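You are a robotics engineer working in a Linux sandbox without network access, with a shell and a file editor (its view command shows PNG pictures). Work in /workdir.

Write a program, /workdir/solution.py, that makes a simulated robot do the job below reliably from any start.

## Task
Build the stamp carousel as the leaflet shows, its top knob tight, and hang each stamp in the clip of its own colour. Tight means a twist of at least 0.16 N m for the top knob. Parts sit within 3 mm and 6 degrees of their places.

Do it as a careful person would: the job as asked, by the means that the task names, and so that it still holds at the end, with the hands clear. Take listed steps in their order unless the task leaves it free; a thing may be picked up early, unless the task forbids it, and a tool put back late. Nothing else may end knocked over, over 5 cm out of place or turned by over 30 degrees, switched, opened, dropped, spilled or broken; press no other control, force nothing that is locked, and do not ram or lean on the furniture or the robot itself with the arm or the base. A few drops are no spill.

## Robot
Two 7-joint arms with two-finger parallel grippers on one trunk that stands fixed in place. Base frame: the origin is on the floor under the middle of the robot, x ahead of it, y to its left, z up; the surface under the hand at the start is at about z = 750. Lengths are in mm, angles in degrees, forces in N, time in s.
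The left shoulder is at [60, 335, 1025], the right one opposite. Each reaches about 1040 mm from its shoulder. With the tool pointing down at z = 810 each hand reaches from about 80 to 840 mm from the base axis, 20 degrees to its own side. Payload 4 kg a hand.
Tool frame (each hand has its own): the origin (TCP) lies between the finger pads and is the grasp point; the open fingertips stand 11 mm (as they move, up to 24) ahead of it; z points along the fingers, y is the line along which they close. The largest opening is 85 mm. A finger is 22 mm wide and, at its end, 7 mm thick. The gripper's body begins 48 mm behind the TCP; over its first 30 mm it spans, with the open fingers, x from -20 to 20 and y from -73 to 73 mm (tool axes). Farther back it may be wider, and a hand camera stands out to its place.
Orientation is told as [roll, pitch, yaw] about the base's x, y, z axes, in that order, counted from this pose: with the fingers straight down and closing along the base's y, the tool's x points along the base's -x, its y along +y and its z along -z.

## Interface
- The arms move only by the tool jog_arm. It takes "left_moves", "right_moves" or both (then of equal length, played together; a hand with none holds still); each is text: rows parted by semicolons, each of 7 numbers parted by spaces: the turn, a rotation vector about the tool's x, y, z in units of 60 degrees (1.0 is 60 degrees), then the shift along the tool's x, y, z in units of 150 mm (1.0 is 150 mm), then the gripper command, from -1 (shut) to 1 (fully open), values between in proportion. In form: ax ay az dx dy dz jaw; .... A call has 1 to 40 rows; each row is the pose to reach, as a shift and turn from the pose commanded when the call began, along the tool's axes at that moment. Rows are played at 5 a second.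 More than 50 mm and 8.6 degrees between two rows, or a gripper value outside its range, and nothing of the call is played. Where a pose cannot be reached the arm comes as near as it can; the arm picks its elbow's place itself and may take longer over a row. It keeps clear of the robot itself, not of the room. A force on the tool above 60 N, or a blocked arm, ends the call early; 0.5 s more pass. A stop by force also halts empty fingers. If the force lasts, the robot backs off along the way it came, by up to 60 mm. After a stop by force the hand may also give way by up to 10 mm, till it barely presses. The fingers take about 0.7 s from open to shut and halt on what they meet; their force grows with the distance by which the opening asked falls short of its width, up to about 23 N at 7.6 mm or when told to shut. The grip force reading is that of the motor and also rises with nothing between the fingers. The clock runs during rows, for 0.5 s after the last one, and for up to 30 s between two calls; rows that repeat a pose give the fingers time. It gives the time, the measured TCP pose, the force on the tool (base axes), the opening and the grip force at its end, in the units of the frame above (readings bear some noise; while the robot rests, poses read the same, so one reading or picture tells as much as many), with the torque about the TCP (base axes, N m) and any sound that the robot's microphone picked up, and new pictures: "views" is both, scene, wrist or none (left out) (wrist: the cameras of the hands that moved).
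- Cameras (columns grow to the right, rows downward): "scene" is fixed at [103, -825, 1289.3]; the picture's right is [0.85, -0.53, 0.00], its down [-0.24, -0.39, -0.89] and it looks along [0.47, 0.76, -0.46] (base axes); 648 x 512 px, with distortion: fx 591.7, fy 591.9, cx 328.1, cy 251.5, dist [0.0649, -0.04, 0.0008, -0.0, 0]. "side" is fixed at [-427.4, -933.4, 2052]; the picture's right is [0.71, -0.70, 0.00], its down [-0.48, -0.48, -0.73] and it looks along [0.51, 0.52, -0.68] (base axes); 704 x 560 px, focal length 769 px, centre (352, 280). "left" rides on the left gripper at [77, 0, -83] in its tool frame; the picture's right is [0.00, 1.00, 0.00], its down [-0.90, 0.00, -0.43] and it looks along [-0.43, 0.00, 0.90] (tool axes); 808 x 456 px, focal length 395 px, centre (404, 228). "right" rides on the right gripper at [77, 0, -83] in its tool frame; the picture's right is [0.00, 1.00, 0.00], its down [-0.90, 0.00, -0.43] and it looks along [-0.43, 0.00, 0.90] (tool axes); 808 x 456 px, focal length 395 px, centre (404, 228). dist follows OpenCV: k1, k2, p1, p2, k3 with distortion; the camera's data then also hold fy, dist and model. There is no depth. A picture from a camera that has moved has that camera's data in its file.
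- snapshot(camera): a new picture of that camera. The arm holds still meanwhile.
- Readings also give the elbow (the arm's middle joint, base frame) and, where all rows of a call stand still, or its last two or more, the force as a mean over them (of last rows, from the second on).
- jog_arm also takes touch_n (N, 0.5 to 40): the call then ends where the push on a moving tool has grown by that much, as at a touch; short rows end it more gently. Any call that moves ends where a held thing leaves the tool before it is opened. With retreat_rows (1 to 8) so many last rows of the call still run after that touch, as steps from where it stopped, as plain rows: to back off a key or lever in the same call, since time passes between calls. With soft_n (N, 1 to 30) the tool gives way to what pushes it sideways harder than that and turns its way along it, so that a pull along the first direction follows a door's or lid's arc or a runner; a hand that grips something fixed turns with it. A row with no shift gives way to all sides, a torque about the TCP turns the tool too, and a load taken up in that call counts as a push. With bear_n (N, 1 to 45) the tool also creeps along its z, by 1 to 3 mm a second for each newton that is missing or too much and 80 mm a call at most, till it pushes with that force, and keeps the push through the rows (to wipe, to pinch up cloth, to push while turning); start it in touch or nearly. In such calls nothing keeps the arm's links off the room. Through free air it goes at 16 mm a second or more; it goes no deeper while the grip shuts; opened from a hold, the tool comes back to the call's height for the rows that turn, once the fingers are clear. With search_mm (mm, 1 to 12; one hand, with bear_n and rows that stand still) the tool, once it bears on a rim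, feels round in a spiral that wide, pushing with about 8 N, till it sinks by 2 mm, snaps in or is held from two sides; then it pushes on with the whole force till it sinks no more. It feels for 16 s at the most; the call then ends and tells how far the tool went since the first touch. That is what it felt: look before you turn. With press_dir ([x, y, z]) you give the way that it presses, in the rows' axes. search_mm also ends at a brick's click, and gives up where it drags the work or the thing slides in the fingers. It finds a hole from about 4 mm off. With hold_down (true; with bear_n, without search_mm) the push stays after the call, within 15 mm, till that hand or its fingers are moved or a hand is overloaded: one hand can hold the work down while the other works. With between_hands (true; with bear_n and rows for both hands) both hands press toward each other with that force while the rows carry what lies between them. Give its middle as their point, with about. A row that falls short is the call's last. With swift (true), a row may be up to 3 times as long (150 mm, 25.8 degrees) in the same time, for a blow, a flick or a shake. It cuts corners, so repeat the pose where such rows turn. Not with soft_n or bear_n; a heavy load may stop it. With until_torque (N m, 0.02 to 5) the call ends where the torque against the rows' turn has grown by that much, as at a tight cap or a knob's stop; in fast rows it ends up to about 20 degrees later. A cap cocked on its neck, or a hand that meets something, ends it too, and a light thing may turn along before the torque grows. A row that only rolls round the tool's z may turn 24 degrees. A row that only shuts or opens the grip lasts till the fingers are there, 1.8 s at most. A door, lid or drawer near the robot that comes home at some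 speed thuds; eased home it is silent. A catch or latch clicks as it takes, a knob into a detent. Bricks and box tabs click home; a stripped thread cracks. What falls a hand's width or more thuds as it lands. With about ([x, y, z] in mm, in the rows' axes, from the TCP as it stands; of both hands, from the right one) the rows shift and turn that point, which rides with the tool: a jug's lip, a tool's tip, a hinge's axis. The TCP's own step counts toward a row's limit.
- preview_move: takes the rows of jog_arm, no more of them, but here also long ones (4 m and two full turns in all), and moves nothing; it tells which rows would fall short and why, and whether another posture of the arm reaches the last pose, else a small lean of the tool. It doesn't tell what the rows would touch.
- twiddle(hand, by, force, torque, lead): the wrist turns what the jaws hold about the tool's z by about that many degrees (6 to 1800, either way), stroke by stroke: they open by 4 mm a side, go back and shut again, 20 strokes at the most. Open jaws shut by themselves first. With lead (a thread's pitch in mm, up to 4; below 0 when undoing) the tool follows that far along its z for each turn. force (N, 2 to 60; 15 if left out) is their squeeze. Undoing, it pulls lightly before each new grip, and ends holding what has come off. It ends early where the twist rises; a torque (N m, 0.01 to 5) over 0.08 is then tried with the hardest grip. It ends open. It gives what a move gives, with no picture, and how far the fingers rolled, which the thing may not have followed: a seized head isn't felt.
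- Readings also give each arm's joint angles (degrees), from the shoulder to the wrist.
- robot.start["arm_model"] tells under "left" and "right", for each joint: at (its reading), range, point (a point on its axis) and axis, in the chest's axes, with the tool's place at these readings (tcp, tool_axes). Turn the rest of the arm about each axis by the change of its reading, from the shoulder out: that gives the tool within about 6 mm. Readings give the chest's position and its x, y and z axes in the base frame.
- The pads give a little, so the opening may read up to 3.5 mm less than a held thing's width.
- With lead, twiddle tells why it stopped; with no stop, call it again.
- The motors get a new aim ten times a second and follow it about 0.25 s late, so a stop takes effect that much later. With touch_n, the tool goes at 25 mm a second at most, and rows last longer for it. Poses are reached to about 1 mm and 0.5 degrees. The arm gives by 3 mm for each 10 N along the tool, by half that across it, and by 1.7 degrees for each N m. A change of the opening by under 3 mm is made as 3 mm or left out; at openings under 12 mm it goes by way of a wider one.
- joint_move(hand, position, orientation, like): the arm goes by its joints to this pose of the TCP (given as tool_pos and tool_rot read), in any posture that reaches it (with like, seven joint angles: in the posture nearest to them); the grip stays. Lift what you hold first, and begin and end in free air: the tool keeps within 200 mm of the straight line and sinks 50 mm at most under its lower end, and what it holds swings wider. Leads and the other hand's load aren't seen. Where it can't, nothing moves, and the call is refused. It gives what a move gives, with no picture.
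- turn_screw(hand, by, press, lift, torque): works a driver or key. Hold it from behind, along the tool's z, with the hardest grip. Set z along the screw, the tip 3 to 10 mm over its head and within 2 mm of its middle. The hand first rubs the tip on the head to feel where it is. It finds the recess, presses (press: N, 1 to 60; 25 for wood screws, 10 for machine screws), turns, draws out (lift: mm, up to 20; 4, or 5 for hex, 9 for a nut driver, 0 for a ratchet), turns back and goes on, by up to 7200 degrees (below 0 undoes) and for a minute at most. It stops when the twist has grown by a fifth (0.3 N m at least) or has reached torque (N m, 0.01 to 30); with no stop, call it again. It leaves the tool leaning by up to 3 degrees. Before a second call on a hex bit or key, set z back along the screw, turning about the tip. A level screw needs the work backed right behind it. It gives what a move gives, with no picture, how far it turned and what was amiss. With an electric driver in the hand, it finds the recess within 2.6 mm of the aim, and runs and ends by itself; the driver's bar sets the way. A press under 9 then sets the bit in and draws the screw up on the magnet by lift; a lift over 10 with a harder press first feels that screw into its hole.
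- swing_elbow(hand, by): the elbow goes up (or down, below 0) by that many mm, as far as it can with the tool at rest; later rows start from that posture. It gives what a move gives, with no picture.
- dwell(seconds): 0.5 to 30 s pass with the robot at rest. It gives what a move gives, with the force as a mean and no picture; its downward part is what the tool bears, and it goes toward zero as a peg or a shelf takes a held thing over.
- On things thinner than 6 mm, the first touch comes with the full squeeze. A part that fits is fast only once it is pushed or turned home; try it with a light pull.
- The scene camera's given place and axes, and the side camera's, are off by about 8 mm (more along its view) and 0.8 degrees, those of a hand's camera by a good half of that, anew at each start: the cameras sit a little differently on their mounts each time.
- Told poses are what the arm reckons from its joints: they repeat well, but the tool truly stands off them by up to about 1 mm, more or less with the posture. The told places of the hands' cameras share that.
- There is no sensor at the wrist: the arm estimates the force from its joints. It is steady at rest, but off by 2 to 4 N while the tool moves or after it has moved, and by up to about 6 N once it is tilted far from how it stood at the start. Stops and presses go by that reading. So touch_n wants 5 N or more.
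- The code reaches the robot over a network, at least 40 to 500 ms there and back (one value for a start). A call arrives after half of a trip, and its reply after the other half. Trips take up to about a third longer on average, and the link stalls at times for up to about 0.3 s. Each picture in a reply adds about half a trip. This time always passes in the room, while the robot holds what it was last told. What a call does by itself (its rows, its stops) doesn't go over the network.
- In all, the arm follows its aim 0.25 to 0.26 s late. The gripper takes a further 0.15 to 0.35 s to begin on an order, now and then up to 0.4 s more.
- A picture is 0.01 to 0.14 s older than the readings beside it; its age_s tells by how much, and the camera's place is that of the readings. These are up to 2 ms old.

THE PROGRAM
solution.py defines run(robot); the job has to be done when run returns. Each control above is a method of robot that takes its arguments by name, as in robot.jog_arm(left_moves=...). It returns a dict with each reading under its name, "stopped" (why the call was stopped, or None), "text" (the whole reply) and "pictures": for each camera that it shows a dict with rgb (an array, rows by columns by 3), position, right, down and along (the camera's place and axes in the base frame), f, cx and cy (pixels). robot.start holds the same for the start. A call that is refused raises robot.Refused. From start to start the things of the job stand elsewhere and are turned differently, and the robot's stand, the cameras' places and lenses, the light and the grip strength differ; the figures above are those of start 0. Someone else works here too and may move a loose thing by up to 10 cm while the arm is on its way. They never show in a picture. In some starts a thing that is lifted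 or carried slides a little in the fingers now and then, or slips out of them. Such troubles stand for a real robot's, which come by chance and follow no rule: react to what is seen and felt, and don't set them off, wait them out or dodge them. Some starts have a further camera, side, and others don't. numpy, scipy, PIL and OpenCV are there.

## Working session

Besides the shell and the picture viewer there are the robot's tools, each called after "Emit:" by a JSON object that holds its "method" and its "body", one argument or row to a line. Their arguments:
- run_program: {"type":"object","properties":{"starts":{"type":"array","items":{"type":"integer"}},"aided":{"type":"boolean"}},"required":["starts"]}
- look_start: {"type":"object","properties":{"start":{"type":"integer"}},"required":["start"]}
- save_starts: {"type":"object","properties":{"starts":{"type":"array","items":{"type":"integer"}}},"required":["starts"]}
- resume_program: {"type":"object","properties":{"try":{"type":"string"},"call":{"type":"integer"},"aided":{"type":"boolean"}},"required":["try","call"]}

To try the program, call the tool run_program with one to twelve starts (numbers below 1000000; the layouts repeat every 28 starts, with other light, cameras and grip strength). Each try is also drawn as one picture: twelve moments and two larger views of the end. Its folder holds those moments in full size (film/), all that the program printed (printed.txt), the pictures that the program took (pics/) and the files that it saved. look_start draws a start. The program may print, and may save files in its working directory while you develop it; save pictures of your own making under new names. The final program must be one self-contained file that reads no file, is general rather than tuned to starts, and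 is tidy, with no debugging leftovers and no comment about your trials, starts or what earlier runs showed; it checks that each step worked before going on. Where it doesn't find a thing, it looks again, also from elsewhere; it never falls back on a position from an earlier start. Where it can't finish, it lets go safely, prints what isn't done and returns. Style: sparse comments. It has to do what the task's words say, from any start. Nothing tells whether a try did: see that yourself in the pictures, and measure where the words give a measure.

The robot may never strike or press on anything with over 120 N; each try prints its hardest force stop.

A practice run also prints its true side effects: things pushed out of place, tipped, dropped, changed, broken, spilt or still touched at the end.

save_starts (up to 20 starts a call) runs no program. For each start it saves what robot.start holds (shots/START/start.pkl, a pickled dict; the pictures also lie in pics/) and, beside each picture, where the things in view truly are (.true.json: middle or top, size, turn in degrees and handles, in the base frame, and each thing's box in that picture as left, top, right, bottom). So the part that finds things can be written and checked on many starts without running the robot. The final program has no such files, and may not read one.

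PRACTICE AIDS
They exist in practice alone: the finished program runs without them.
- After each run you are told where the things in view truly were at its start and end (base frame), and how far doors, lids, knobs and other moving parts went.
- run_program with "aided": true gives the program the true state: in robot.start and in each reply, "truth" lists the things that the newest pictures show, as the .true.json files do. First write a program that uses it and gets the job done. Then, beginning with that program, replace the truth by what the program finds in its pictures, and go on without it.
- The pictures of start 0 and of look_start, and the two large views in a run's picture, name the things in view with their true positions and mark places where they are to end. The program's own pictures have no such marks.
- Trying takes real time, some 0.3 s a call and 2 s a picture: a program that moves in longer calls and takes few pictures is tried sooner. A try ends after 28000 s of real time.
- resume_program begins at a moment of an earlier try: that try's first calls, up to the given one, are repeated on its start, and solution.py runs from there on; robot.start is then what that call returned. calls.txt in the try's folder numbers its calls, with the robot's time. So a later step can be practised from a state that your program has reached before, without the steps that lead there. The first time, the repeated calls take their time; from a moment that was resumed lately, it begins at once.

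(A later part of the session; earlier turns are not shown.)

View /workdir/runs/036_start739/film.png

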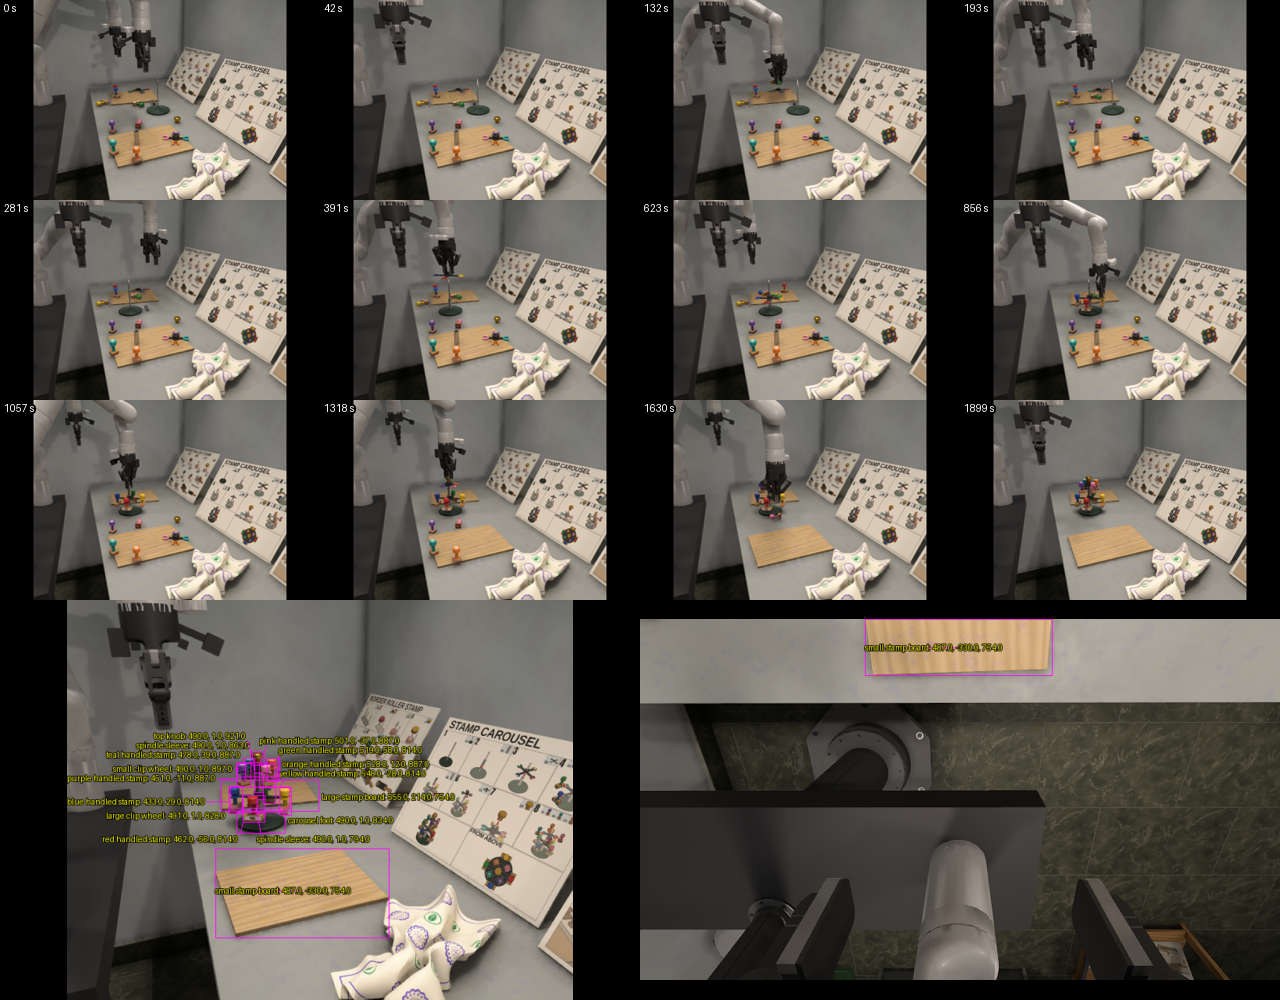

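Emit:
{"method": "run_program", "body": {
  "starts": [759,788,817,847,877,909,941,971]
}}

```text
start 759: the program ran to its end; ended at 950 s after 457 calls; force stops 0; side effects: none; picture: runs/037_start759/film.png
truly, at the start (base frame, mm): carousel foot middle [462.0, 19.0, 834.0], turned 14.0 degrees; spindle sleeve middle [491.0, 117.0, 758.0], turned -3.0 degrees; large clip wheel middle [588.0, 323.0, 766.0], turned -7.0 degrees; red handled stamp middle [336.0, 331.0, 788.0], turned 90.0 degrees; yellow handled stamp middle [424.0, 354.0, 788.0], turned -166.0 degrees; green handled stamp middle [427.0, 297.0, 788.0], turned 40.0 degrees; blue handled stamp middle [547.0, 110.0, 762.0], turned -13.0 degrees; spindle sleeve middle [426.0, -165.0, 784.0], turned -93.0 degrees; small clip wheel middle [514.0, -293.0, 766.0], turned -46.0 degrees; pink handled stamp middle [367.0, -247.0, 783.0], turned 14.0 degrees; orange handled stamp middle [331.0, -200.0, 783.0], turned -68.0 degrees; teal handled stamp middle [310.0, -115.0, 762.0], turned 106.0 degrees; purple handled stamp middle [583.0, -194.0, 783.0], turned 77.0 degrees; top knob middle [309.0, -387.0, 764.0], turned 18.0 degrees; large stamp board middle [443.0, 256.0, 754.0], turned -90.0 degrees; small stamp board middle [450.0, -267.0, 754.0], turned -91.0 degrees
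truly, at the end (base frame, mm): carousel foot middle [445.0, -30.0, 834.0], turned 14.0 degrees; spindle sleeve middle [445.0, -30.0, 794.0], turned 29.0 degrees; large clip wheel middle [445.0, -30.0, 828.0], turned 137.0 degrees; red handled stamp middle [398.0, 13.0, 814.0], turned -133.0 degrees; yellow handled stamp middle [401.0, -77.0, 814.0], turned -44.0 degrees; green handled stamp middle [492.0, -74.0, 814.0], turned 47.0 degrees; blue handled stamp middle [489.0, 17.0, 814.0], turned 136.0 degrees; spindle sleeve middle [445.0, -30.0, 863.0], turned -68.0 degrees; small clip wheel middle [446.0, -30.0, 897.0], turned -177.0 degrees; pink handled stamp middle [405.0, -33.0, 887.0], turned 92.0 degrees; orange handled stamp middle [447.0, -71.0, 887.0], turned -86.0 degrees; teal handled stamp middle [486.0, -28.0, 887.0], turned -177.0 degrees; purple handled stamp middle [443.0, 9.0, 887.0], turned 93.0 degrees; top knob middle [445.0, -30.0, 921.0], turned -94.0 degrees; large stamp board middle [443.0, 256.0, 754.0], turned -90.0 degrees; small stamp board middle [450.0, -267.0, 754.0], turned -91.0 degrees
The carousel is built and all stamps hang.

start 788: the program ran to its end; ended at 1257 s after 557 calls; force stops 0; side effects: none; picture: runs/037_start788/film.png
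truly, at the start (base frame, mm): carousel foot middle [518.0, -79.0, 834.0], turned 110.0 degrees; spindle sleeve middle [577.0, 165.0, 784.0], turned 95.0 degrees; large clip wheel middle [593.0, 319.0, 766.0], turned 66.0 degrees; red handled stamp middle [294.0, 305.0, 762.0], turned -105.0 degrees; yellow handled stamp middle [464.0, 193.0, 788.0], turned -157.0 degrees; green handled stamp middle [450.0, 297.0, 788.0], turned -42.0 degrees; blue handled stamp middle [537.0, 114.0, 785.0], turned -58.0 degrees; spindle sleeve middle [313.0, -191.0, 776.0], turned -135.0 degrees; small clip wheel middle [462.0, -374.0, 766.0], turned 87.0 degrees; pink handled stamp middle [628.0, -221.0, 762.0], turned 8.0 degrees; orange handled stamp middle [357.0, -409.0, 783.0], turned -86.0 degrees; teal handled stamp middle [326.0, -356.0, 783.0], turned -74.0 degrees; purple handled stamp middle [335.0, -286.0, 783.0], turned 151.0 degrees; top knob middle [571.0, -319.0, 772.0], turned 151.0 degrees; large stamp board middle [476.0, 232.0, 754.0], turned -85.0 degrees; small stamp board middle [458.0, -331.0, 754.0], turned -88.0 degrees
truly, at the end (base frame, mm): carousel foot middle [444.0, -29.0, 834.0], turned 103.0 degrees; spindle sleeve middle [444.0, -29.0, 794.0], turned -75.0 degrees; large clip wheel middle [445.0, -29.0, 828.0], turned 15.0 degrees; red handled stamp middle [507.0, -12.0, 814.0], turned 105.0 degrees; yellow handled stamp middle [428.0, 33.0, 814.0], turned -164.0 degrees; green handled stamp middle [383.0, -46.0, 814.0], turned -75.0 degrees; blue handled stamp middle [462.0, -91.0, 814.0], turned 14.0 degrees; spindle sleeve middle [445.0, -29.0, 863.0], turned -72.0 degrees; small clip wheel middle [444.0, -29.0, 897.0], turned 62.0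 degrees; pink handled stamp middle [463.0, 6.0, 887.0], turned 152.0 degrees; orange handled stamp middle [409.0, -10.0, 887.0], turned -118.0 degrees; teal handled stamp middle [425.0, -65.0, 887.0], turned 63.0 degrees; purple handled stamp middle [479.0, -47.0, 887.0], turned -119.0 degrees; top knob middle [444.0, -29.0, 921.0], turned 147.0 degrees; small stamp board middle [458.0, -331.0, 754.0], turned -88.0 degrees; large stamp board middle [476.0, 232.0, 754.0], turned -85.0 degrees
the red stamp slipped out of the fingers
the red stamp slipped out of the fingers
the second sleeve slipped out of the fingers
the second sleeve slipped out of the fingers
the way for the pink stamp has changed
The carousel is built and all stamps hang.

start 817: the program ran to its end; ended at 994 s after 456 calls; force stops 0; side effects: none; picture: runs/037_start817/film.png
truly, at the start (base frame, mm): carousel foot middle [503.0, -77.0, 834.0], turned -133.0 degrees; spindle sleeve middle [468.0, 47.0, 776.0], turned -2.0 degrees; large clip wheel middle [510.0, 264.0, 766.0], turned 174.0 degrees; red handled stamp middle [235.0, 36.0, 762.0], turned 157.0 degrees; yellow handled stamp middle [245.0, 241.0, 784.0], turned -150.0 degrees; green handled stamp middle [291.0, 174.0, 788.0], turned -105.0 degrees; blue handled stamp middle [528.0, 122.0, 788.0], turned 147.0 degrees; spindle sleeve middle [537.0, -243.0, 776.0], turned -129.0 degrees; small clip wheel middle [493.0, -381.0, 766.0], turned 157.0 degrees; pink handled stamp middle [389.0, -417.0, 783.0], turned -81.0 degrees; orange handled stamp middle [263.0, -330.0, 783.0], turned -160.0 degrees; teal handled stamp middle [365.0, -356.0, 783.0], turned 82.0 degrees; purple handled stamp middle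 [263.0, -504.0, 762.0], turned 178.0 degrees; top knob middle [486.0, -255.0, 772.0], turned -89.0 degrees; napkin middle [491.0, -638.0, 770.0], its own corners [[463.0, -718.0, 750.0], [364.0, -612.0, 750.0], [528.0, -507.0, 750.0], [631.0, -594.0, 750.0]], 36% lying open; large stamp board middle [401.0, 183.0, 754.0], turned -88.0 degrees
truly, at the end (base frame, mm): carousel foot middle [430.0, -43.0, 834.0], turned -134.0 degrees; spindle sleeve middle [430.0, -43.0, 794.0], turned -146.0 degrees; large clip wheel middle [430.0, -44.0, 828.0], turned -161.0 degrees; red handled stamp middle [369.0, -64.0, 814.0], turned -72.0 degrees; yellow handled stamp middle [450.0, -104.0, 814.0], turned 19.0 degrees; green handled stamp middle [491.0, -23.0, 814.0], turned 110.0 degrees; blue handled stamp middle [409.0, 17.0, 814.0], turned -162.0 degrees; spindle sleeve middle [431.0, -43.0, 863.0], turned -24.0 degrees; small clip wheel middle [431.0, -43.0, 897.0], turned -116.0 degrees; pink handled stamp middle [413.0, -79.0, 887.0], turned 64.0 degrees; orange handled stamp middle [467.0, -61.0, 887.0], turned 153.0 degrees; teal handled stamp middle [449.0, -7.0, 887.0], turned 63.0 degrees; purple handled stamp middle [395.0, -26.0, 887.0], turned -113.0 degrees; top knob middle [430.0, -43.0, 921.0], turned -37.0 degrees; small stamp board middle [373.0, -352.0, 754.0], turned -89.0 degrees; large stamp board middle [401.0, 183.0, 754.0], turned -88.0 degrees
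The carousel is built and all stamps hang.

start 847: the program ran to its end; ended at 1275 s after 597 calls; force stops 0; side effects: none; picture: runs/037_start847/film.png
truly, at the start (base frame, mm): carousel foot middle [566.0, 30.0, 834.0], turned -15.0 degrees; spindle sleeve middle [630.0, 166.0, 784.0], turned 97.0 degrees; large clip wheel middle [582.0, 354.0, 766.0], turned 38.0 degrees; red handled stamp middle [438.0, 135.0, 785.0], turned -57.0 degrees; yellow handled stamp middle [393.0, 403.0, 762.0], turned -171.0 degrees; green handled stamp middle [541.0, 108.0, 767.0], turned -160.0 degrees; blue handled stamp middle [376.0, 270.0, 784.0], turned 146.0 degrees; spindle sleeve middle [358.0, -166.0, 776.0], turned 118.0 degrees; small clip wheel middle [446.0, -326.0, 766.0], turned -150.0 degrees; pink handled stamp middle [456.0, -221.0, 783.0], turned 13.0 degrees; orange handled stamp middle [490.0, -167.0, 783.0], turned -68.0 degrees; teal handled stamp middle [573.0, -146.0, 783.0], turned -85.0 degrees; purple handled stamp middle [417.0, -159.0, 783.0], turned -64.0 degrees; top knob middle [636.0, -145.0, 772.0], turned 158.0 degrees; large stamp board middle [536.0, 263.0, 754.0], turned -86.0 degrees; small stamp board middle [551.0, -232.0, 754.0], turned -76.0 degrees
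truly, at the end (base frame, mm): carousel foot middle [503.0, -3.0, 834.0], turned -13.0 degrees; spindle sleeve middle [503.0, -3.0, 794.0], turned -14.0 degrees; large clip wheel middle [503.0, -3.0, 828.0], turned 21.0 degrees; red handled stamp middle [563.0, 21.0, 814.0], turned 111.0 degrees; yellow handled stamp middle [480.0, 57.0, 814.0], turned -159.0 degrees; green handled stamp middle [443.0, -26.0, 814.0], turned -69.0 degrees; blue handled stamp middle [526.0, -62.0, 814.0], turned 23.0 degrees; spindle sleeve middle [503.0, -3.0, 863.0], turned 75.0 degrees; small clip wheel middle [503.0, -3.0, 897.0], turned 65.0 degrees; pink handled stamp middle [520.0, 34.0, 887.0], turned -24.0 degrees; orange handled stamp middle [467.0, 14.0, 887.0], turned -115.0 degrees; teal handled stamp middle [487.0, -39.0, 887.0], turned -114.0 degrees; purple handled stamp middle [539.0, -19.0, 887.0], turned -113.0 degrees; top knob middle [503.0, -3.0, 921.0], turned -34.0 degrees; large stamp board middle [536.0, 263.0, 754.0], turned -86.0 degrees; small stamp board middle [551.0, -232.0, 754.0], turned -76.0 degrees
the first sleeve slipped out of the fingers
the green stamp is no longer where it was
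the green stamp slipped out of the fingers
the knob is not in its place
the way for the orange stamp has changed
The carousel is built and all stamps hang.

start 877: the program ran to its end; ended at 1020 s after 484 calls; force stops 0; side effects: none; picture: runs/037_start877/film.png
truly, at the start (base frame, mm): carousel foot middle [575.0, -88.0, 834.0], turned -67.0 degrees; spindle sleeve middle [629.0, 48.0, 784.0], turned 42.0 degrees; large clip wheel middle [617.0, 232.0, 766.0], turned 5.0 degrees; red handled stamp middle [339.0, 234.0, 762.0], turned -91.0 degrees; yellow handled stamp middle [383.0, 117.0, 788.0], turned 16.0 degrees; green handled stamp middle [548.0, 55.0, 788.0], turned 71.0 degrees; blue handled stamp middle [474.0, 94.0, 788.0], turned -98.0 degrees; spindle sleeve middle [450.0, -287.0, 784.0], turned 10.0 degrees; small clip wheel middle [519.0, -380.0, 766.0], turned 101.0 degrees; pink handled stamp middle [531.0, -250.0, 783.0], turned -173.0 degrees; orange handled stamp middle [656.0, -368.0, 783.0], turned 177.0 degrees; teal handled stamp middle [373.0, -460.0, 762.0], turned 64.0 degrees; purple handled stamp middle [454.0, -242.0, 783.0], turned -12.0 degrees; top knob middle [353.0, -254.0, 764.0], turned 82.0 degrees; small stamp board middle [534.0, -334.0, 754.0], turned -95.0 degrees; large stamp board middle [518.0, 134.0, 754.0], turned -96.0 degrees
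truly, at the end (base frame, mm): carousel foot middle [476.0, -75.0, 834.0], turned -78.0 degrees; spindle sleeve middle [476.0, -75.0, 794.0], turned 21.0 degrees; large clip wheel middle [476.0, -75.0, 828.0], turned -130.0 degrees; red handled stamp middle [435.0, -124.0, 814.0], turned -40.0 degrees; yellow handled stamp middle [525.0, -117.0, 814.0], turned 50.0 degrees; green handled stamp middle [518.0, -26.0, 814.0], turned 140.0 degrees; blue handled stamp middle [427.0, -34.0, 814.0], turned -130.0 degrees; spindle sleeve middle [476.0, -75.0, 863.0], turned 54.0 degrees; small clip wheel middle [476.0, -75.0, 897.0], turned -83.0 degrees; pink handled stamp middle [481.0, -115.0, 887.0], turned 96.0 degrees; orange handled stamp middle [516.0, -70.0, 887.0], turned 98.0 degrees; teal handled stamp middle [471.0, -35.0, 887.0], turned -83.0 degrees; purple handled stamp middle [436.0, -80.0, 887.0], turned -173.0 degrees; top knob middle [476.0, -75.0, 921.0], turned 170.0 degrees; small stamp board middle [534.0, -334.0, 754.0], turned -95.0 degrees; large stamp board middle [518.0, 134.0, 754.0], turned -96.0 degrees
The carousel is built and all stamps hang.

start 909: the program ran to its end; ended at 960 s after 439 calls; force stops 0; side effects: none; picture: runs/037_start909/film.png
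truly, at the start (base frame, mm): carousel foot middle [429.0, 19.0, 834.0], turned -164.0 degrees; spindle sleeve middle [439.0, 164.0, 784.0], turned 96.0 degrees; large clip wheel middle [516.0, 361.0, 766.0], turned -6.0 degrees; red handled stamp middle [283.0, 416.0, 762.0], turned -8.0 degrees; yellow handled stamp middle [370.0, 204.0, 788.0], turned -90.0 degrees; green handled stamp middle [356.0, 108.0, 762.0], turned -163.0 degrees; blue handled stamp middle [517.0, 146.0, 780.0], turned 179.0 degrees; spindle sleeve middle [506.0, -147.0, 776.0], turned 120.0 degrees; small clip wheel middle [541.0, -319.0, 766.0], turned 93.0 degrees; pink handled stamp middle [330.0, -161.0, 783.0], turned 134.0 degrees; orange handled stamp middle [301.0, -282.0, 783.0], turned 90.0 degrees; teal handled stamp middle [441.0, -257.0, 783.0], turned 47.0 degrees; purple handled stamp middle [432.0, -349.0, 783.0], turned 130.0 degrees; top knob middle [307.0, -217.0, 772.0], turned -64.0 degrees; small stamp board middle [424.0, -260.0, 754.0], turned -91.0 degrees; large stamp board middle [385.0, 261.0, 754.0], turned -88.0 degrees
truly, at the end (base frame, mm): carousel foot middle [429.0, 19.0, 834.0], turned -164.0 degrees; spindle sleeve middle [429.0, 19.0, 794.0], turned -47.0 degrees; large clip wheel middle [429.0, 19.0, 828.0], turned 160.0 degrees; red handled stamp middle [369.0, 40.0, 814.0], turned -109.0 degrees; yellow handled stamp middle [408.0, -41.0, 814.0], turned -20.0 degrees; green handled stamp middle [490.0, -2.0, 814.0], turned 69.0 degrees; blue handled stamp middle [451.0, 79.0, 814.0], turned 161.0 degrees; spindle sleeve middle [429.0, 19.0, 863.0], turned -114.0 degrees; small clip wheel middle [429.0, 19.0, 897.0], turned -155.0 degrees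; pink handled stamp middle [393.0, 3.0, 887.0], turned 112.0 degrees; orange handled stamp middle [446.0, -17.0, 887.0], turned 115.0 degrees; teal handled stamp middle [466.0, 36.0, 887.0], turned 24.0 degrees; purple handled stamp middle [413.0, 55.0, 887.0], turned -155.0 degrees; top knob middle [429.0, 19.0, 921.0], turned 158.0 degrees; large stamp board middle [385.0, 261.0, 754.0], turned -88.0 degrees; small stamp board middle [424.0, -260.0, 754.0], turned -91.0 degrees
The carousel is built and all stamps hang.

start 941: the program ran to its end; ended at 1018 s after 450 calls; force stops 0; side effects: none; picture: runs/037_start941/film.png
truly, at the start (base frame, mm): carousel foot middle [497.0, -139.0, 834.0], turned -122.0 degrees; spindle sleeve middle [443.0, 51.0, 758.0], turned 3.0 degrees; large clip wheel middle [544.0, 183.0, 766.0], turned -178.0 degrees; red handled stamp middle [435.0, 149.0, 788.0], turned 116.0 degrees; yellow handled stamp middle [405.0, 232.0, 788.0], turned -95.0 degrees; green handled stamp middle [383.0, 47.0, 764.0], turned -134.0 degrees; blue handled stamp middle [505.0, 60.0, 784.0], turned 54.0 degrees; spindle sleeve middle [491.0, -358.0, 784.0], turned -34.0 degrees; small clip wheel middle [591.0, -432.0, 766.0], turned 85.0 degrees; pink handled stamp middle [325.0, -383.0, 783.0], turned -91.0 degrees; orange handled stamp middle [326.0, -443.0, 783.0], turned -44.0 degrees; teal handled stamp middle [403.0, -215.0, 762.0], turned 92.0 degrees; purple handled stamp middle [337.0, -312.0, 783.0], turned 164.0 degrees; top knob middle [558.0, -270.0, 772.0], turned 124.0 degrees; small stamp board middle [458.0, -367.0, 754.0], turned -89.0 degrees; napkin middle [541.0, -638.0, 770.0], its own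 corners [[514.0, -718.0, 750.0], [414.0, -612.0, 750.0], [578.0, -506.0, 750.0], [681.0, -594.0, 750.0]], 36% lying open
truly, at the end (base frame, mm): carousel foot middle [415.0, -45.0, 834.0], turned -122.0 degrees; spindle sleeve middle [415.0, -45.0, 794.0], turned -58.0 degrees; large clip wheel middle [415.0, -45.0, 828.0], turned 21.0 degrees; red handled stamp middle [475.0, -22.0, 814.0], turned 112.0 degrees; yellow handled stamp middle [392.0, 15.0, 814.0], turned -159.0 degrees; green handled stamp middle [355.0, -68.0, 814.0], turned -70.0 degrees; blue handled stamp middle [438.0, -105.0, 814.0], turned 20.0 degrees; spindle sleeve middle [416.0, -45.0, 863.0], turned 113.0 degrees; small clip wheel middle [415.0, -45.0, 897.0], turned 67.0 degrees; pink handled stamp middle [431.0, -7.0, 887.0], turned 158.0 degrees; orange handled stamp middle [378.0, -30.0, 887.0], turned 157.0 degrees; teal handled stamp middle [399.0, -83.0, 887.0], turned 67.0 degrees; purple handled stamp middle [451.0, -60.0, 887.0], turned -113.0 degrees; top knob middle [415.0, -45.0, 921.0], turned -145.0 degrees; small stamp board middle [458.0, -367.0, 754.0], turned -89.0 degrees; large stamp board middle [446.0, 188.0, 754.0], turned -89.0 degrees
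The carousel is built and all stamps hang.

start 971: the program ran to its end; ended at 256 s after 79 calls; force stops 0; side effects: none; picture: runs/037_start971/film.png
truly, at the start (base frame, mm): carousel foot middle [491.0, 48.0, 834.0], turned -115.0 degrees; spindle sleeve middle [505.0, 230.0, 784.0], turned -67.0 degrees; large clip wheel middle [515.0, 379.0, 766.0], turned 1.0 degrees; red handled stamp middle [359.0, 155.0, 762.0], turned -154.0 degrees; yellow handled stamp middle [365.0, 370.0, 788.0], turned -132.0 degrees; green handled stamp middle [231.0, 386.0, 762.0], turned -128.0 degrees; blue handled stamp middle [391.0, 276.0, 788.0], turned 161.0 degrees; spindle sleeve middle [484.0, -243.0, 784.0], turned -30.0 degrees; small clip wheel middle [490.0, -329.0, 766.0], turned 99.0 degrees; pink handled stamp middle [326.0, -171.0, 783.0], turned -12.0 degrees; orange handled stamp middle [336.0, -366.0, 783.0], turned -111.0 degrees; teal handled stamp middle [374.0, -142.0, 775.0], turned 120.0 degrees; purple handled stamp middle [399.0, -264.0, 783.0], turned -39.0 degrees; top knob middle [538.0, -239.0, 772.0], turned 114.0 degrees; small stamp board middle [424.0, -271.0, 754.0], turned -88.0 degrees; large stamp board middle [403.0, 299.0, 754.0], turned -98.0 degrees
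truly, at the end (base frame, mm): carousel foot middle [486.0, -10.0, 834.0], turned -116.0 degrees; spindle sleeve middle [505.0, 230.0, 784.0], turned -67.0 degrees; large clip wheel middle [515.0, 379.0, 766.0], turned 1.0 degrees; red handled stamp middle [359.0, 155.0, 762.0], turned -154.0 degrees; yellow handled stamp middle [365.0, 370.0, 788.0], turned -132.0 degrees; green handled stamp middle [231.0, 386.0, 762.0], turned -128.0 degrees; blue handled stamp middle [391.0, 276.0, 788.0], turned 161.0 degrees; spindle sleeve middle [484.0, -243.0, 784.0], turned -30.0 degrees; small clip wheel middle [490.0, -329.0, 766.0], turned 99.0 degrees; pink handled stamp middle [326.0, -171.0, 783.0], turned -12.0 degrees; orange handled stamp middle [336.0, -366.0, 783.0], turned -111.0 degrees; teal handled stamp middle [374.0, -142.0, 775.0], turned 120.0 degrees; purple handled stamp middle [399.0, -264.0, 783.0], turned -39.0 degrees; top knob middle [538.0, -239.0, 772.0], turned 114.0 degrees; large stamp board middle [403.0, 299.0, 754.0], turned -98.0 degrees; small stamp board middle [424.0, -271.0, 754.0], turned -88.0 degrees
the foot and the two boards were not found
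Not done: the large wheel is not in its place; the small wheel is not in its place; the red stamp is not in its place; the yellow stamp is not in its place; the green stamp is not in its place; the blue stamp is not in its place; the pink stamp is not in its place; the orange stamp is not in its place; the teal stamp is not in its place; the purple stamp is not in its place; the knob is not in its place; the first sleeve is not in its place; the second sleeve is not in its place; the knob is not tight
```

```bash
cd /workdir; cat runs/037_start971/printed.txt | head -50; cat runs/037_start971/calls.txt | head -100; ls runs/037_start971/pics | head -100; grep -n "def survey" -A90 src/g_watch.py
```

```text
the foot and the two boards were not found
Not done: the large wheel is not in its place; the small wheel is not in its place; the red stamp is not in its place; the yellow stamp is not in its place; the green stamp is not in its place; the blue stamp is not in its place; the pink stamp is not in its place; the orange stamp is not in its place; the teal stamp is not in its place; the purple stamp is not in its place; the knob is not in its place; the first sleeve is not in its place; the second sleeve is not in its place; the knob is not tight
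1 8.4 s joint_move
2 13.1 s joint_move
3 13.4 s snapshot
4 19.9 s joint_move
5 20.3 s snapshot
6 25.9 s joint_move
7 26.3 s snapshot
8 28.7 s joint_move
9 29.0 s snapshot
10 34.9 s joint_move
11 35.2 s snapshot
12 40.5 s joint_move
13 40.8 s snapshot
14 47.0 s joint_move
15 55.5 s joint_move
16 55.8 s snapshot
17 57.9 s joint_move
18 58.2 s snapshot
19 64.7 s joint_move
20 65.0 s snapshot
21 67.3 s joint_move
22 67.6 s snapshot
23 73.4 s joint_move
24 73.7 s snapshot
25 79.1 s joint_move
26 79.4 s snapshot
27 87.6 s joint_move
28 96.6 s joint_move
29 97.0 s snapshot
30 102.5 s joint_move
31 102.8 s snapshot
32 109.4 s joint_move
33 109.7 s snapshot
34 112.4 s joint_move
35 112.8 s snapshot
36 118.8 s joint_move
37 119.1 s snapshot
38 124.2 s joint_move
39 124.6 s snapshot
40 130.9 s joint_move
41 138.9 s joint_move
42 139.3 s snapshot
43 141.3 s joint_move
44 141.7 s snapshot
45 148.5 s joint_move
46 148.8 s snapshot
47 151.2 s joint_move
48 151.6 s snapshot
49 157.3 s joint_move
50 157.7 s snapshot
51 163.2 s joint_move
52 163.5 s snapshot
53 173.0 s joint_move
54 182.3 s joint_move
55 182.6 s snapshot
56 185.0 s joint_move
57 185.3 s snapshot
58 191.2 s joint_move
59 191.5 s snapshot
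60 193.8 s joint_move
61 194.1 s snapshot
62 200.0 s joint_move
63 200.4 s snapshot
64 205.7 s joint_move
65 206.0 s snapshot
66 212.8 s joint_move
67 221.6 s joint_move
68 221.9 s snapshot
69 224.1 s joint_move
70 224.4 s snapshot
71 230.5 s joint_move
72 230.8 s snapshot
73 233.0 s joint_move
74 233.4 s snapshot
75 239.1 s joint_move
76 239.5 s snapshot
77 244.9 s joint_move
78 245.2 s snapshot
79 256.0 s joint_move
000_left.json
000_left.png
000_right.json
000_right.png
000_scene.json
000_scene.png
000_side.json
000_side.png
004_left.json
004_left.png
007_left.json
007_left.png
010_left.json
010_left.png
012_left.json
012_left.png
015_left.json
015_left.png
018_left.json
018_left.png
023_right.json
023_right.png
025_right.json
025_right.png
028_right.json
028_right.png
030_right.json
030_right.png
033_right.json
033_right.png
036_right.json
036_right.png
041_left.json
041_left.png
044_left.json
044_left.png
047_left.json
047_left.png
049_left.json
049_left.png
052_left.json
052_left.png
054_left.json
054_left.png
059_right.json
059_right.png
061_right.json
061_right.png
064_right.json
064_right.png
066_right.json
066_right.png
069_right.json
069_right.png
071_right.json
071_right.png
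076_left.json
076_left.png
078_left.json
078_left.png
080_left.json
080_left.png
083_left.json
083_left.png
085_left.json
085_left.png
088_left.json
088_left.png
092_right.json
092_right.png
094_right.json
094_right.png
096_right.json
096_right.png
098_right.json
098_right.png
101_right.json
101_right.png
103_right.json
103_right.png
103:    def survey(self):
104-        views = {arm: [arm.first] for arm in self.arms}
105-        score, pose = find_foot([arm.first for arm in self.arms])
106-        middle = pose.p if score > 0.2 else np.mean([arm.tool.p for arm in self.arms], 0) + (80, -40, 0)
107-        self.scene.wall = max(middle[1] + 520, 470)
108-        for shift in (0, -70, 70):
109-            for arm, own in views.items():
110-                own += self.tour(arm, middle + (shift, 0, 0))
111-                calibrate_on_pads(own)
112-                balance_colours(own)
113-            everything = sum(views.values(), [])
114-            score, self.foot.pose = find_foot(everything)
115-            boards = find_boards(everything)
116-            if score > 0.3 and len(boards) == 2:
117-                break
118-        else:
119-            raise Trouble("the foot and the two boards were not found")
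120-        priors = [Prior(part, [10, 10, 0.3, 0.05, 0.05, 5]) for part in [self.foot] + boards]
121-        fit(priors, everything, WIDE_FIT, calibrate=True)
122-        self.scene.set_boards(boards)
123-        self.scene.parts = [self.foot]
124-        self.seek(everything)
125-        for arm, own in views.items():
126-            near = [part for part in self.scene.parts if len(best_views(part.centre, own, 3)) > 2]
127-            fit([resting(part, 3) for part in near], own, (3, 2, 2), self.scene.parts, calibrate=True)
128-        self.mark_cloth(Plan(everything))
129-        self.sort_sleeves()
130-
131-    def sort_sleeves(self):
132-        """The sleeve that lies on the large wheel's side goes under that wheel."""
133-        first, second, wheel = (self.parts[name] for name in ("first sleeve", "second sleeve", "large wheel"))
134-        if all(part in self.scene.parts for part in (first, second, wheel)):
135-            if abs(first.centre - wheel.centre)[1] > abs(second.centre - wheel.centre)[1]:
136-                first.pose, second.pose = second.pose, first.pose
137-
138-    def mark_cloth(self, plan):
139-        places = plan.places()[::5, ::5][plan.blur(plan.paint("cloth", TABLE + 15), 8)[::5, ::5] > 0.4]
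140-        places = places[places[:, 0] < self.scene.back]
141-        for part in self.scene.parts:
142-            places = places[np.linalg.norm(places - part.centre[:2], axis=1) > part.shape.radius + 15]
143-        self.scene.cloth = np.vstack([np.c_[places, np.full(len(places), TABLE + height)] for height in (15, 35)])
144-
145-    def seek(self, views):
146-        """Looks for the missing parts. Gives the places that looked only a little like them."""
147-        hints = []
148-        for part in self.missing():
149-            score, pose = find(part, views, self.scene)
150-            if score > BELIEVABLE + (0.05 if part.colours else 0.1):
151-                part.trusted = part.pose is not None and difference(part, pose) < 3
152-                part.pose, part.label = pose, 0.0
153-                read_label(part, views, self.scene.parts)
154-                self.scene.add(part)
155-            elif score > 0.3:
156-                hints.append(pose(part.shape.centre))
157-        return hints
158-
159-    def doubted(self, views, parts):
160-        """The parts that the views show not to be where they were; those just nudged are followed."""
161-        gone = []
162-        for part in parts:
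163-            score, share = np.array([likeness(part, view, self.scene.parts) for view in views]).T
164-            if share.max() > 0.7 and score @ share / share.sum() < BELIEVABLE:
165-                trial = part.at(part.pose)
166-                fit([resting(trial, 2)], views, WIDE_FIT, self.scene.parts)
167-                if agreement(trial, views, self.scene.parts) < BELIEVABLE - 0.1:
168-                    gone.append(part)
169-                else:
170-                    part.pose = trial.pose
171-        return gone
172-
173-    def check_boards(self, views):
174-        """Follows a board that has been moved."""
175-        for found in find_boards(views):
176-            fit([Prior(found, [10, 10, 0.3, 0.05, 0.05, 5])], views, WIDE_FIT, self.scene.parts)
177-            board = min(self.scene.boards, key=lambda board: across(board.pose.p - found.pose.p))
178-            new, old = (agreement(part, views, self.scene.parts) for part in (found, board))
179-            if new > BELIEVABLE + 0.1 and old < BELIEVABLE - 0.1:
180-                board.pose = found.pose
181-
182-    def review(self, views):
183-        self.check_boards(views)
184-        self.check_carousel(views)
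185-        for part in filter(self.over_seat, self.missing()):
186-            self.seen_seated(part, views)
187-        self.forget(self.doubted(views, self.loose()))
188-
189-    def hunt(self):
190-        """Finds lost parts again: round their last places, all over the table, along its back, and where it seemed to be."""
191-        middle = np.mean([board.pose.p for board in self.scene.boards], 0) + self.dice.uniform(-45, 45, 3)
192-        fresh = [part for part in self.missing() if self.vain_hunts.get(part, 0) < 2] or self.missing()
193-        places = [part.centre for part in fresh if part.pose is not None]
```

```bash
cd /workdir; grep -n "def find_foot" -A70 src/e_find.py; grep -n "def find_boards" -A70 src/e_find.py; cat dev/t_spin.py; cat dev/trace.py
```

```text
283:def find_foot(views):
284-    plan = Plan(views)
285-    layers = []
286-    for flat, seen in plan.brightness(TABLE + 9):
287-        def mean(inner, outer):
288-            r = np.hypot(*np.mgrid[-38:39, -38:39]) * plan.cell
289-            kernel = np.float32((r >= inner) & (r < outer))
290-            share = cv2.filter2D(seen, -1, kernel / kernel.sum())
291-            return cv2.filter2D(np.log(flat + 10) * seen, -1, kernel / kernel.sum()) / (share + 1e-3), share
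292-        (middle, a), (ring, b) = mean(40, 58), mean(62, 74)
293-        layers.append((ring - middle, a * b * (np.minimum(a, b) > 0.3)))
294-    results = [(0.0, None)]
295-    for _, _, place in plan.peaks([plan.vote(layers)], 4, 60, 0.1):
296-        foot = Part("foot", FOOT, (), Pose([*place, TABLE]))
297-        fit([Prior(foot, [8, 8, 1, 0.1, 0.1, 0.1])], views, (8, 5, 3, 2))
298-        results.append((agreement(foot, views), foot.pose))
299-    return max(results, key=lambda result: result[0])
300-
301-
302-def find_boards(views):
303-    plan = Plan(views)
304-    wood = np.minimum(plan.paint("wood", TABLE + BOARD), 0.6)
305-    headings, votes = np.arange(-30, 31, 3), []
306-    u, v = np.mgrid[-90:91, -90:91] * plan.cell
307-    for angle in headings:
308-        c, s, _ = toward(angle)
309-        kernel = np.float32((abs(u * c + v * s) < 135) & (abs(v * c - u * s) < 105))
310-        votes.append(cv2.filter2D(wood, -1, kernel / kernel.sum()))
311-    return [Part("board", PLANK, (), Pose([*place, TABLE], yawed(headings[k])))
312-            for _, k, place in plan.peaks(votes, 2, 230, 0.3)]
313-
314-
315-GUESSES = {LARGE_STAMP: stamp_guesses, SMALL_STAMP: stamp_guesses, KNOB: knob_guesses, TUBE: sleeve_guesses,
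316-           LARGE_WHEEL: wheel_guesses, SMALL_WHEEL: wheel_guesses}
317-
318-
319-def find(part, views, scene):
320-    """Looks for a loose part in the views, last of all along the leaflets. Gives the best score and pose."""
321-    best = 0.0, None
322-    plans = Plan(views, scene.front, scene.back + 30), Plan(views, scene.back - 20, scene.back + 140)
323-    for anchor, spots, families in (guess for plan in plans for guess in GUESSES[part.shape](part, plan)):
324-        spot = spots.mean(0)
325-        near = best_views(spot, views, 5)
326-        if not near or any(other.shape.gap(other.pose.local(spot)) < 2 for other in scene.parts):
327-            continue
328-        for turns in families:
329-            score, pose = search(part, anchor, spots, turns, near, scene)
330-            # The leaflets' pictures can mislead, and a single view cannot tell how far off a thing is.
331-            score -= 0.07 * (spot[0] > scene.back + 30)
332-            if score > best[0] and not overlaps(part.at(pose), scene.parts):
333-                if sum(sorted(outline(part.at(pose), view, scene.parts)[3] for view in near)[:-1]) < 0.35:
334-                    score = min(score, 0.45)
335-                best = (score, pose) if score > best[0] else best
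336-        if best[0] > 0.64:
337-            break
338-    return best
339-
340-
341-def overlaps(part, others):
342-    inner = part.pose(part.shape.skin - 2 * part.shape.normals)[::3]
343-    return any((other.shape.gap(other.pose.local(inner)) < -0.5).mean() > 0.04
344-               or np.linalg.norm(other.centre - part.centre) < 12 for other in others
345-               if np.linalg.norm(other.centre - part.centre) < other.shape.radius + part.shape.radius)
346-
347-
348-def read_label(stamp, views, others):
349-    """Turns a large stamp's pose so that its label, pale with dark print, is on the -y side."""
350-    spots = grid(np.arange(-16, 17, 2.0), [10.2], (7.5, 9.5, 11.5))
351-    for view in views if stamp.shape is LARGE_STAMP else ():
352-        ray = stamp.pose.local(view.eye.p)
353-        face = stamp.pose(spots * (1, np.sign(ray[1]), 1))
302:def find_boards(views):
303-    plan = Plan(views)
304-    wood = np.minimum(plan.paint("wood", TABLE + BOARD), 0.6)
305-    headings, votes = np.arange(-30, 31, 3), []
306-    u, v = np.mgrid[-90:91, -90:91] * plan.cell
307-    for angle in headings:
308-        c, s, _ = toward(angle)
309-        kernel = np.float32((abs(u * c + v * s) < 135) & (abs(v * c - u * s) < 105))
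310-        votes.append(cv2.filter2D(wood, -1, kernel / kernel.sum()))
311-    return [Part("board", PLANK, (), Pose([*place, TABLE], yawed(headings[k])))
312-            for _, k, place in plan.peaks(votes, 2, 230, 0.3)]
313-
314-
315-GUESSES = {LARGE_STAMP: stamp_guesses, SMALL_STAMP: stamp_guesses, KNOB: knob_guesses, TUBE: sleeve_guesses,
316-           LARGE_WHEEL: wheel_guesses, SMALL_WHEEL: wheel_guesses}
317-
318-
319-def find(part, views, scene):
320-    """Looks for a loose part in the views, last of all along the leaflets. Gives the best score and pose."""
321-    best = 0.0, None
322-    plans = Plan(views, scene.front, scene.back + 30), Plan(views, scene.back - 20, scene.back + 140)
323-    for anchor, spots, families in (guess for plan in plans for guess in GUESSES[part.shape](part, plan)):
324-        spot = spots.mean(0)
325-        near = best_views(spot, views, 5)
326-        if not near or any(other.shape.gap(other.pose.local(spot)) < 2 for other in scene.parts):
327-            continue
328-        for turns in families:
329-            score, pose = search(part, anchor, spots, turns, near, scene)
330-            # The leaflets' pictures can mislead, and a single view cannot tell how far off a thing is.
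331-            score -= 0.07 * (spot[0] > scene.back + 30)
332-            if score > best[0] and not overlaps(part.at(pose), scene.parts):
333-                if sum(sorted(outline(part.at(pose), view, scene.parts)[3] for view in near)[:-1]) < 0.35:
334-                    score = min(score, 0.45)
335-                best = (score, pose) if score > best[0] else best
336-        if best[0] > 0.64:
337-            break
338-    return best
339-
340-
341-def overlaps(part, others):
342-    inner = part.pose(part.shape.skin - 2 * part.shape.normals)[::3]
343-    return any((other.shape.gap(other.pose.local(inner)) < -0.5).mean() > 0.04
344-               or np.linalg.norm(other.centre - part.centre) < 12 for other in others
345-               if np.linalg.norm(other.centre - part.centre) < other.shape.radius + part.shape.radius)
346-
347-
348-def read_label(stamp, views, others):
349-    """Turns a large stamp's pose so that its label, pale with dark print, is on the -y side."""
350-    spots = grid(np.arange(-16, 17, 2.0), [10.2], (7.5, 9.5, 11.5))
351-    for view in views if stamp.shape is LARGE_STAMP else ():
352-        ray = stamp.pose.local(view.eye.p)
353-        face = stamp.pose(spots * (1, np.sign(ray[1]), 1))
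354-        face = face[unhidden(face, view, [stamp] + in_front(stamp, view, others))]
355-        if len(face) > 25:
356-            _, saturation, value = view.colours(face).T
357-            signs = (0.38 - np.median(saturation)) / 0.1, (np.log(value + 0.05).std() - 0.14) / 0.08
358-            stamp.label -= np.clip(800 * ray[1] / (ray @ ray), -2, 2) ** 3 * np.clip(signs, -1, 1).sum()
359-    stamp.label = np.clip(stamp.label, -20, 20)
360-    if stamp.label < 0:
361-        stamp.pose, stamp.label = spun(stamp.pose, 180), -stamp.label
362-
363-
364-LARGE_COLOURS, SMALL_COLOURS = ("red", "yellow", "green", "blue"), ("pink", "orange", "teal", "purple")
365-
366-
367-def kit():
368-    return ([Part("large wheel", LARGE_WHEEL, LARGE_COLOURS), Part("small wheel", SMALL_WHEEL, SMALL_COLOURS)]
369-            + [Part(colour + " stamp", LARGE_STAMP, (colour,)) for colour in LARGE_COLOURS]
370-            + [Part(colour + " stamp", SMALL_STAMP, (colour,)) for colour in SMALL_COLOURS]
371-            + [Part("knob", KNOB, ("brass",)), Part("first sleeve", TUBE), Part("second sleeve", TUBE)])
exec(open('/workdir/dev/lib.py').read())
def load(d,nums,cam,w=85.):
    V=[]
    for n in nums:
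        f=glob.glob(f'runs/{d}/pics/{n:03d}_*.png')[0][:-4]; c=json.load(open(f+'.json')); c['rgb']=np.array(Image.open(f+'.png').convert('RGB')); v=View(c,cam,w); v.n=n; V.append(v)
    return V
def scene_from(line):
    s,f,s1,L,ls,s2,S,ss,k=[np.array(x.split(),float) for x in line.split('|')]
    K={p.name:p for p in kit()}; foot=Part('foot',FOOT,(),Pose([*f,750]))
    for n,z in STACK.items(): K[n].pose=Pose([*f,750+z]); K[n].mounted=True
    K['large wheel'].pose=Pose(K['large wheel'].pose.p,yawed(L[3])); K['small wheel'].pose=Pose(K['small wheel'].pose.p,yawed(S[3]))
    for cols,st in (LARGE_COLOURS,ls),(SMALL_COLOURS,ss):
        for c,p in zip(cols,st.reshape(4,4)):
            q=K[c+' stamp']; q.pose=Pose(p[:3]-q.shape.centre,yawed(p[3])); q.mounted=True
    W=Watch.__new__(Watch); W.scene=Scene(); W.scene.parts=[foot]+list(K.values()); W.parts=K; W.foot=foot; W.arms=[]
    return W
if __name__=='__main__':
    W=scene_from('236|476 -1|476 -1 794|476 -2 828 -114|450 -60 814 -26 535 -28 814 67 502 57 814 159 418 24 814 -111|476 -2 863|476 -1 897 -68|492 -39 887 -158 513 14 887 23 461 36 887 23 438 -17 887 -68|476 -1 921')
    cam=Camera(); V=load('032_start236',[420,422,424],cam); calibrate_on_pads(V); balance_colours(V)
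    fit([Prior(p,[.5,.5,.5,.3,.3,.5]) for p in W.scene.parts],V,WIDE_FIT,W.scene.parts,calibrate=True); print(cam.error)
    W.check_carousel(V); ims=[]
    for c in SMALL_COLOURS+LARGE_COLOURS:
        p=W.parts[c+' stamp']; P=p.pose; per=90 if c in SMALL_COLOURS else 180; y0=heading(W.seat(p).R[:,0]); out=[]
        for a in -6,-3,0,3,6:
            p.pose=spun(P,a); W.seen_seated(p,V); out.append('%.1f(%.2f,l%.1f)'%(wrap(heading(p.pose.R[:,0])-y0,per),agreement(p,V,W.scene.parts),lean(p.pose.R)))
        print(c,'%.1f'%wrap(heading(P.R[:,0])-y0,per),out); p.pose=P; W.seen_seated(p,V)
        if c in SMALL_COLOURS: ims+=[crop(v,[p],300) for v in V]
    sheet(ims,6)
exec(open('/workdir/dev/lib.py').read())
d='runs/'+sys.argv[1]; a,b=map(int,sys.argv[2:4]); calls=[l.split() for l in open(d+'/calls.txt')]
F=sorted([f for f in glob.glob(d+'/pics/*.png') if '/000_' not in f],key=lambda f:int(os.path.basename(f).split('_')[0])); k=0; ims=[]
for c in calls:
    s=''
    if c[3]=='snapshot':
        f=F[k]; k+=1
        if a<=int(c[0])<=b:
            j=json.load(open(f[:-4]+'.json')); j['rgb']=np.array(Image.open(f).convert('RGB')); v=View(j,Camera(),40); s='%s %s tilt %.0f cam %.0f'%(os.path.basename(f),v.tool.p.round(),lean(-v.tool.R),heading(v.tool.R[:,0]))
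            im=cv2.resize(j['rgb'][...,::-1],(404,228)); cv2.putText(im,c[0],(2,14),0,.5,(0,255,255)); ims.append(im)
    if a<=int(c[0])<=b: print(*c,s)
sheet(ims,4)
```

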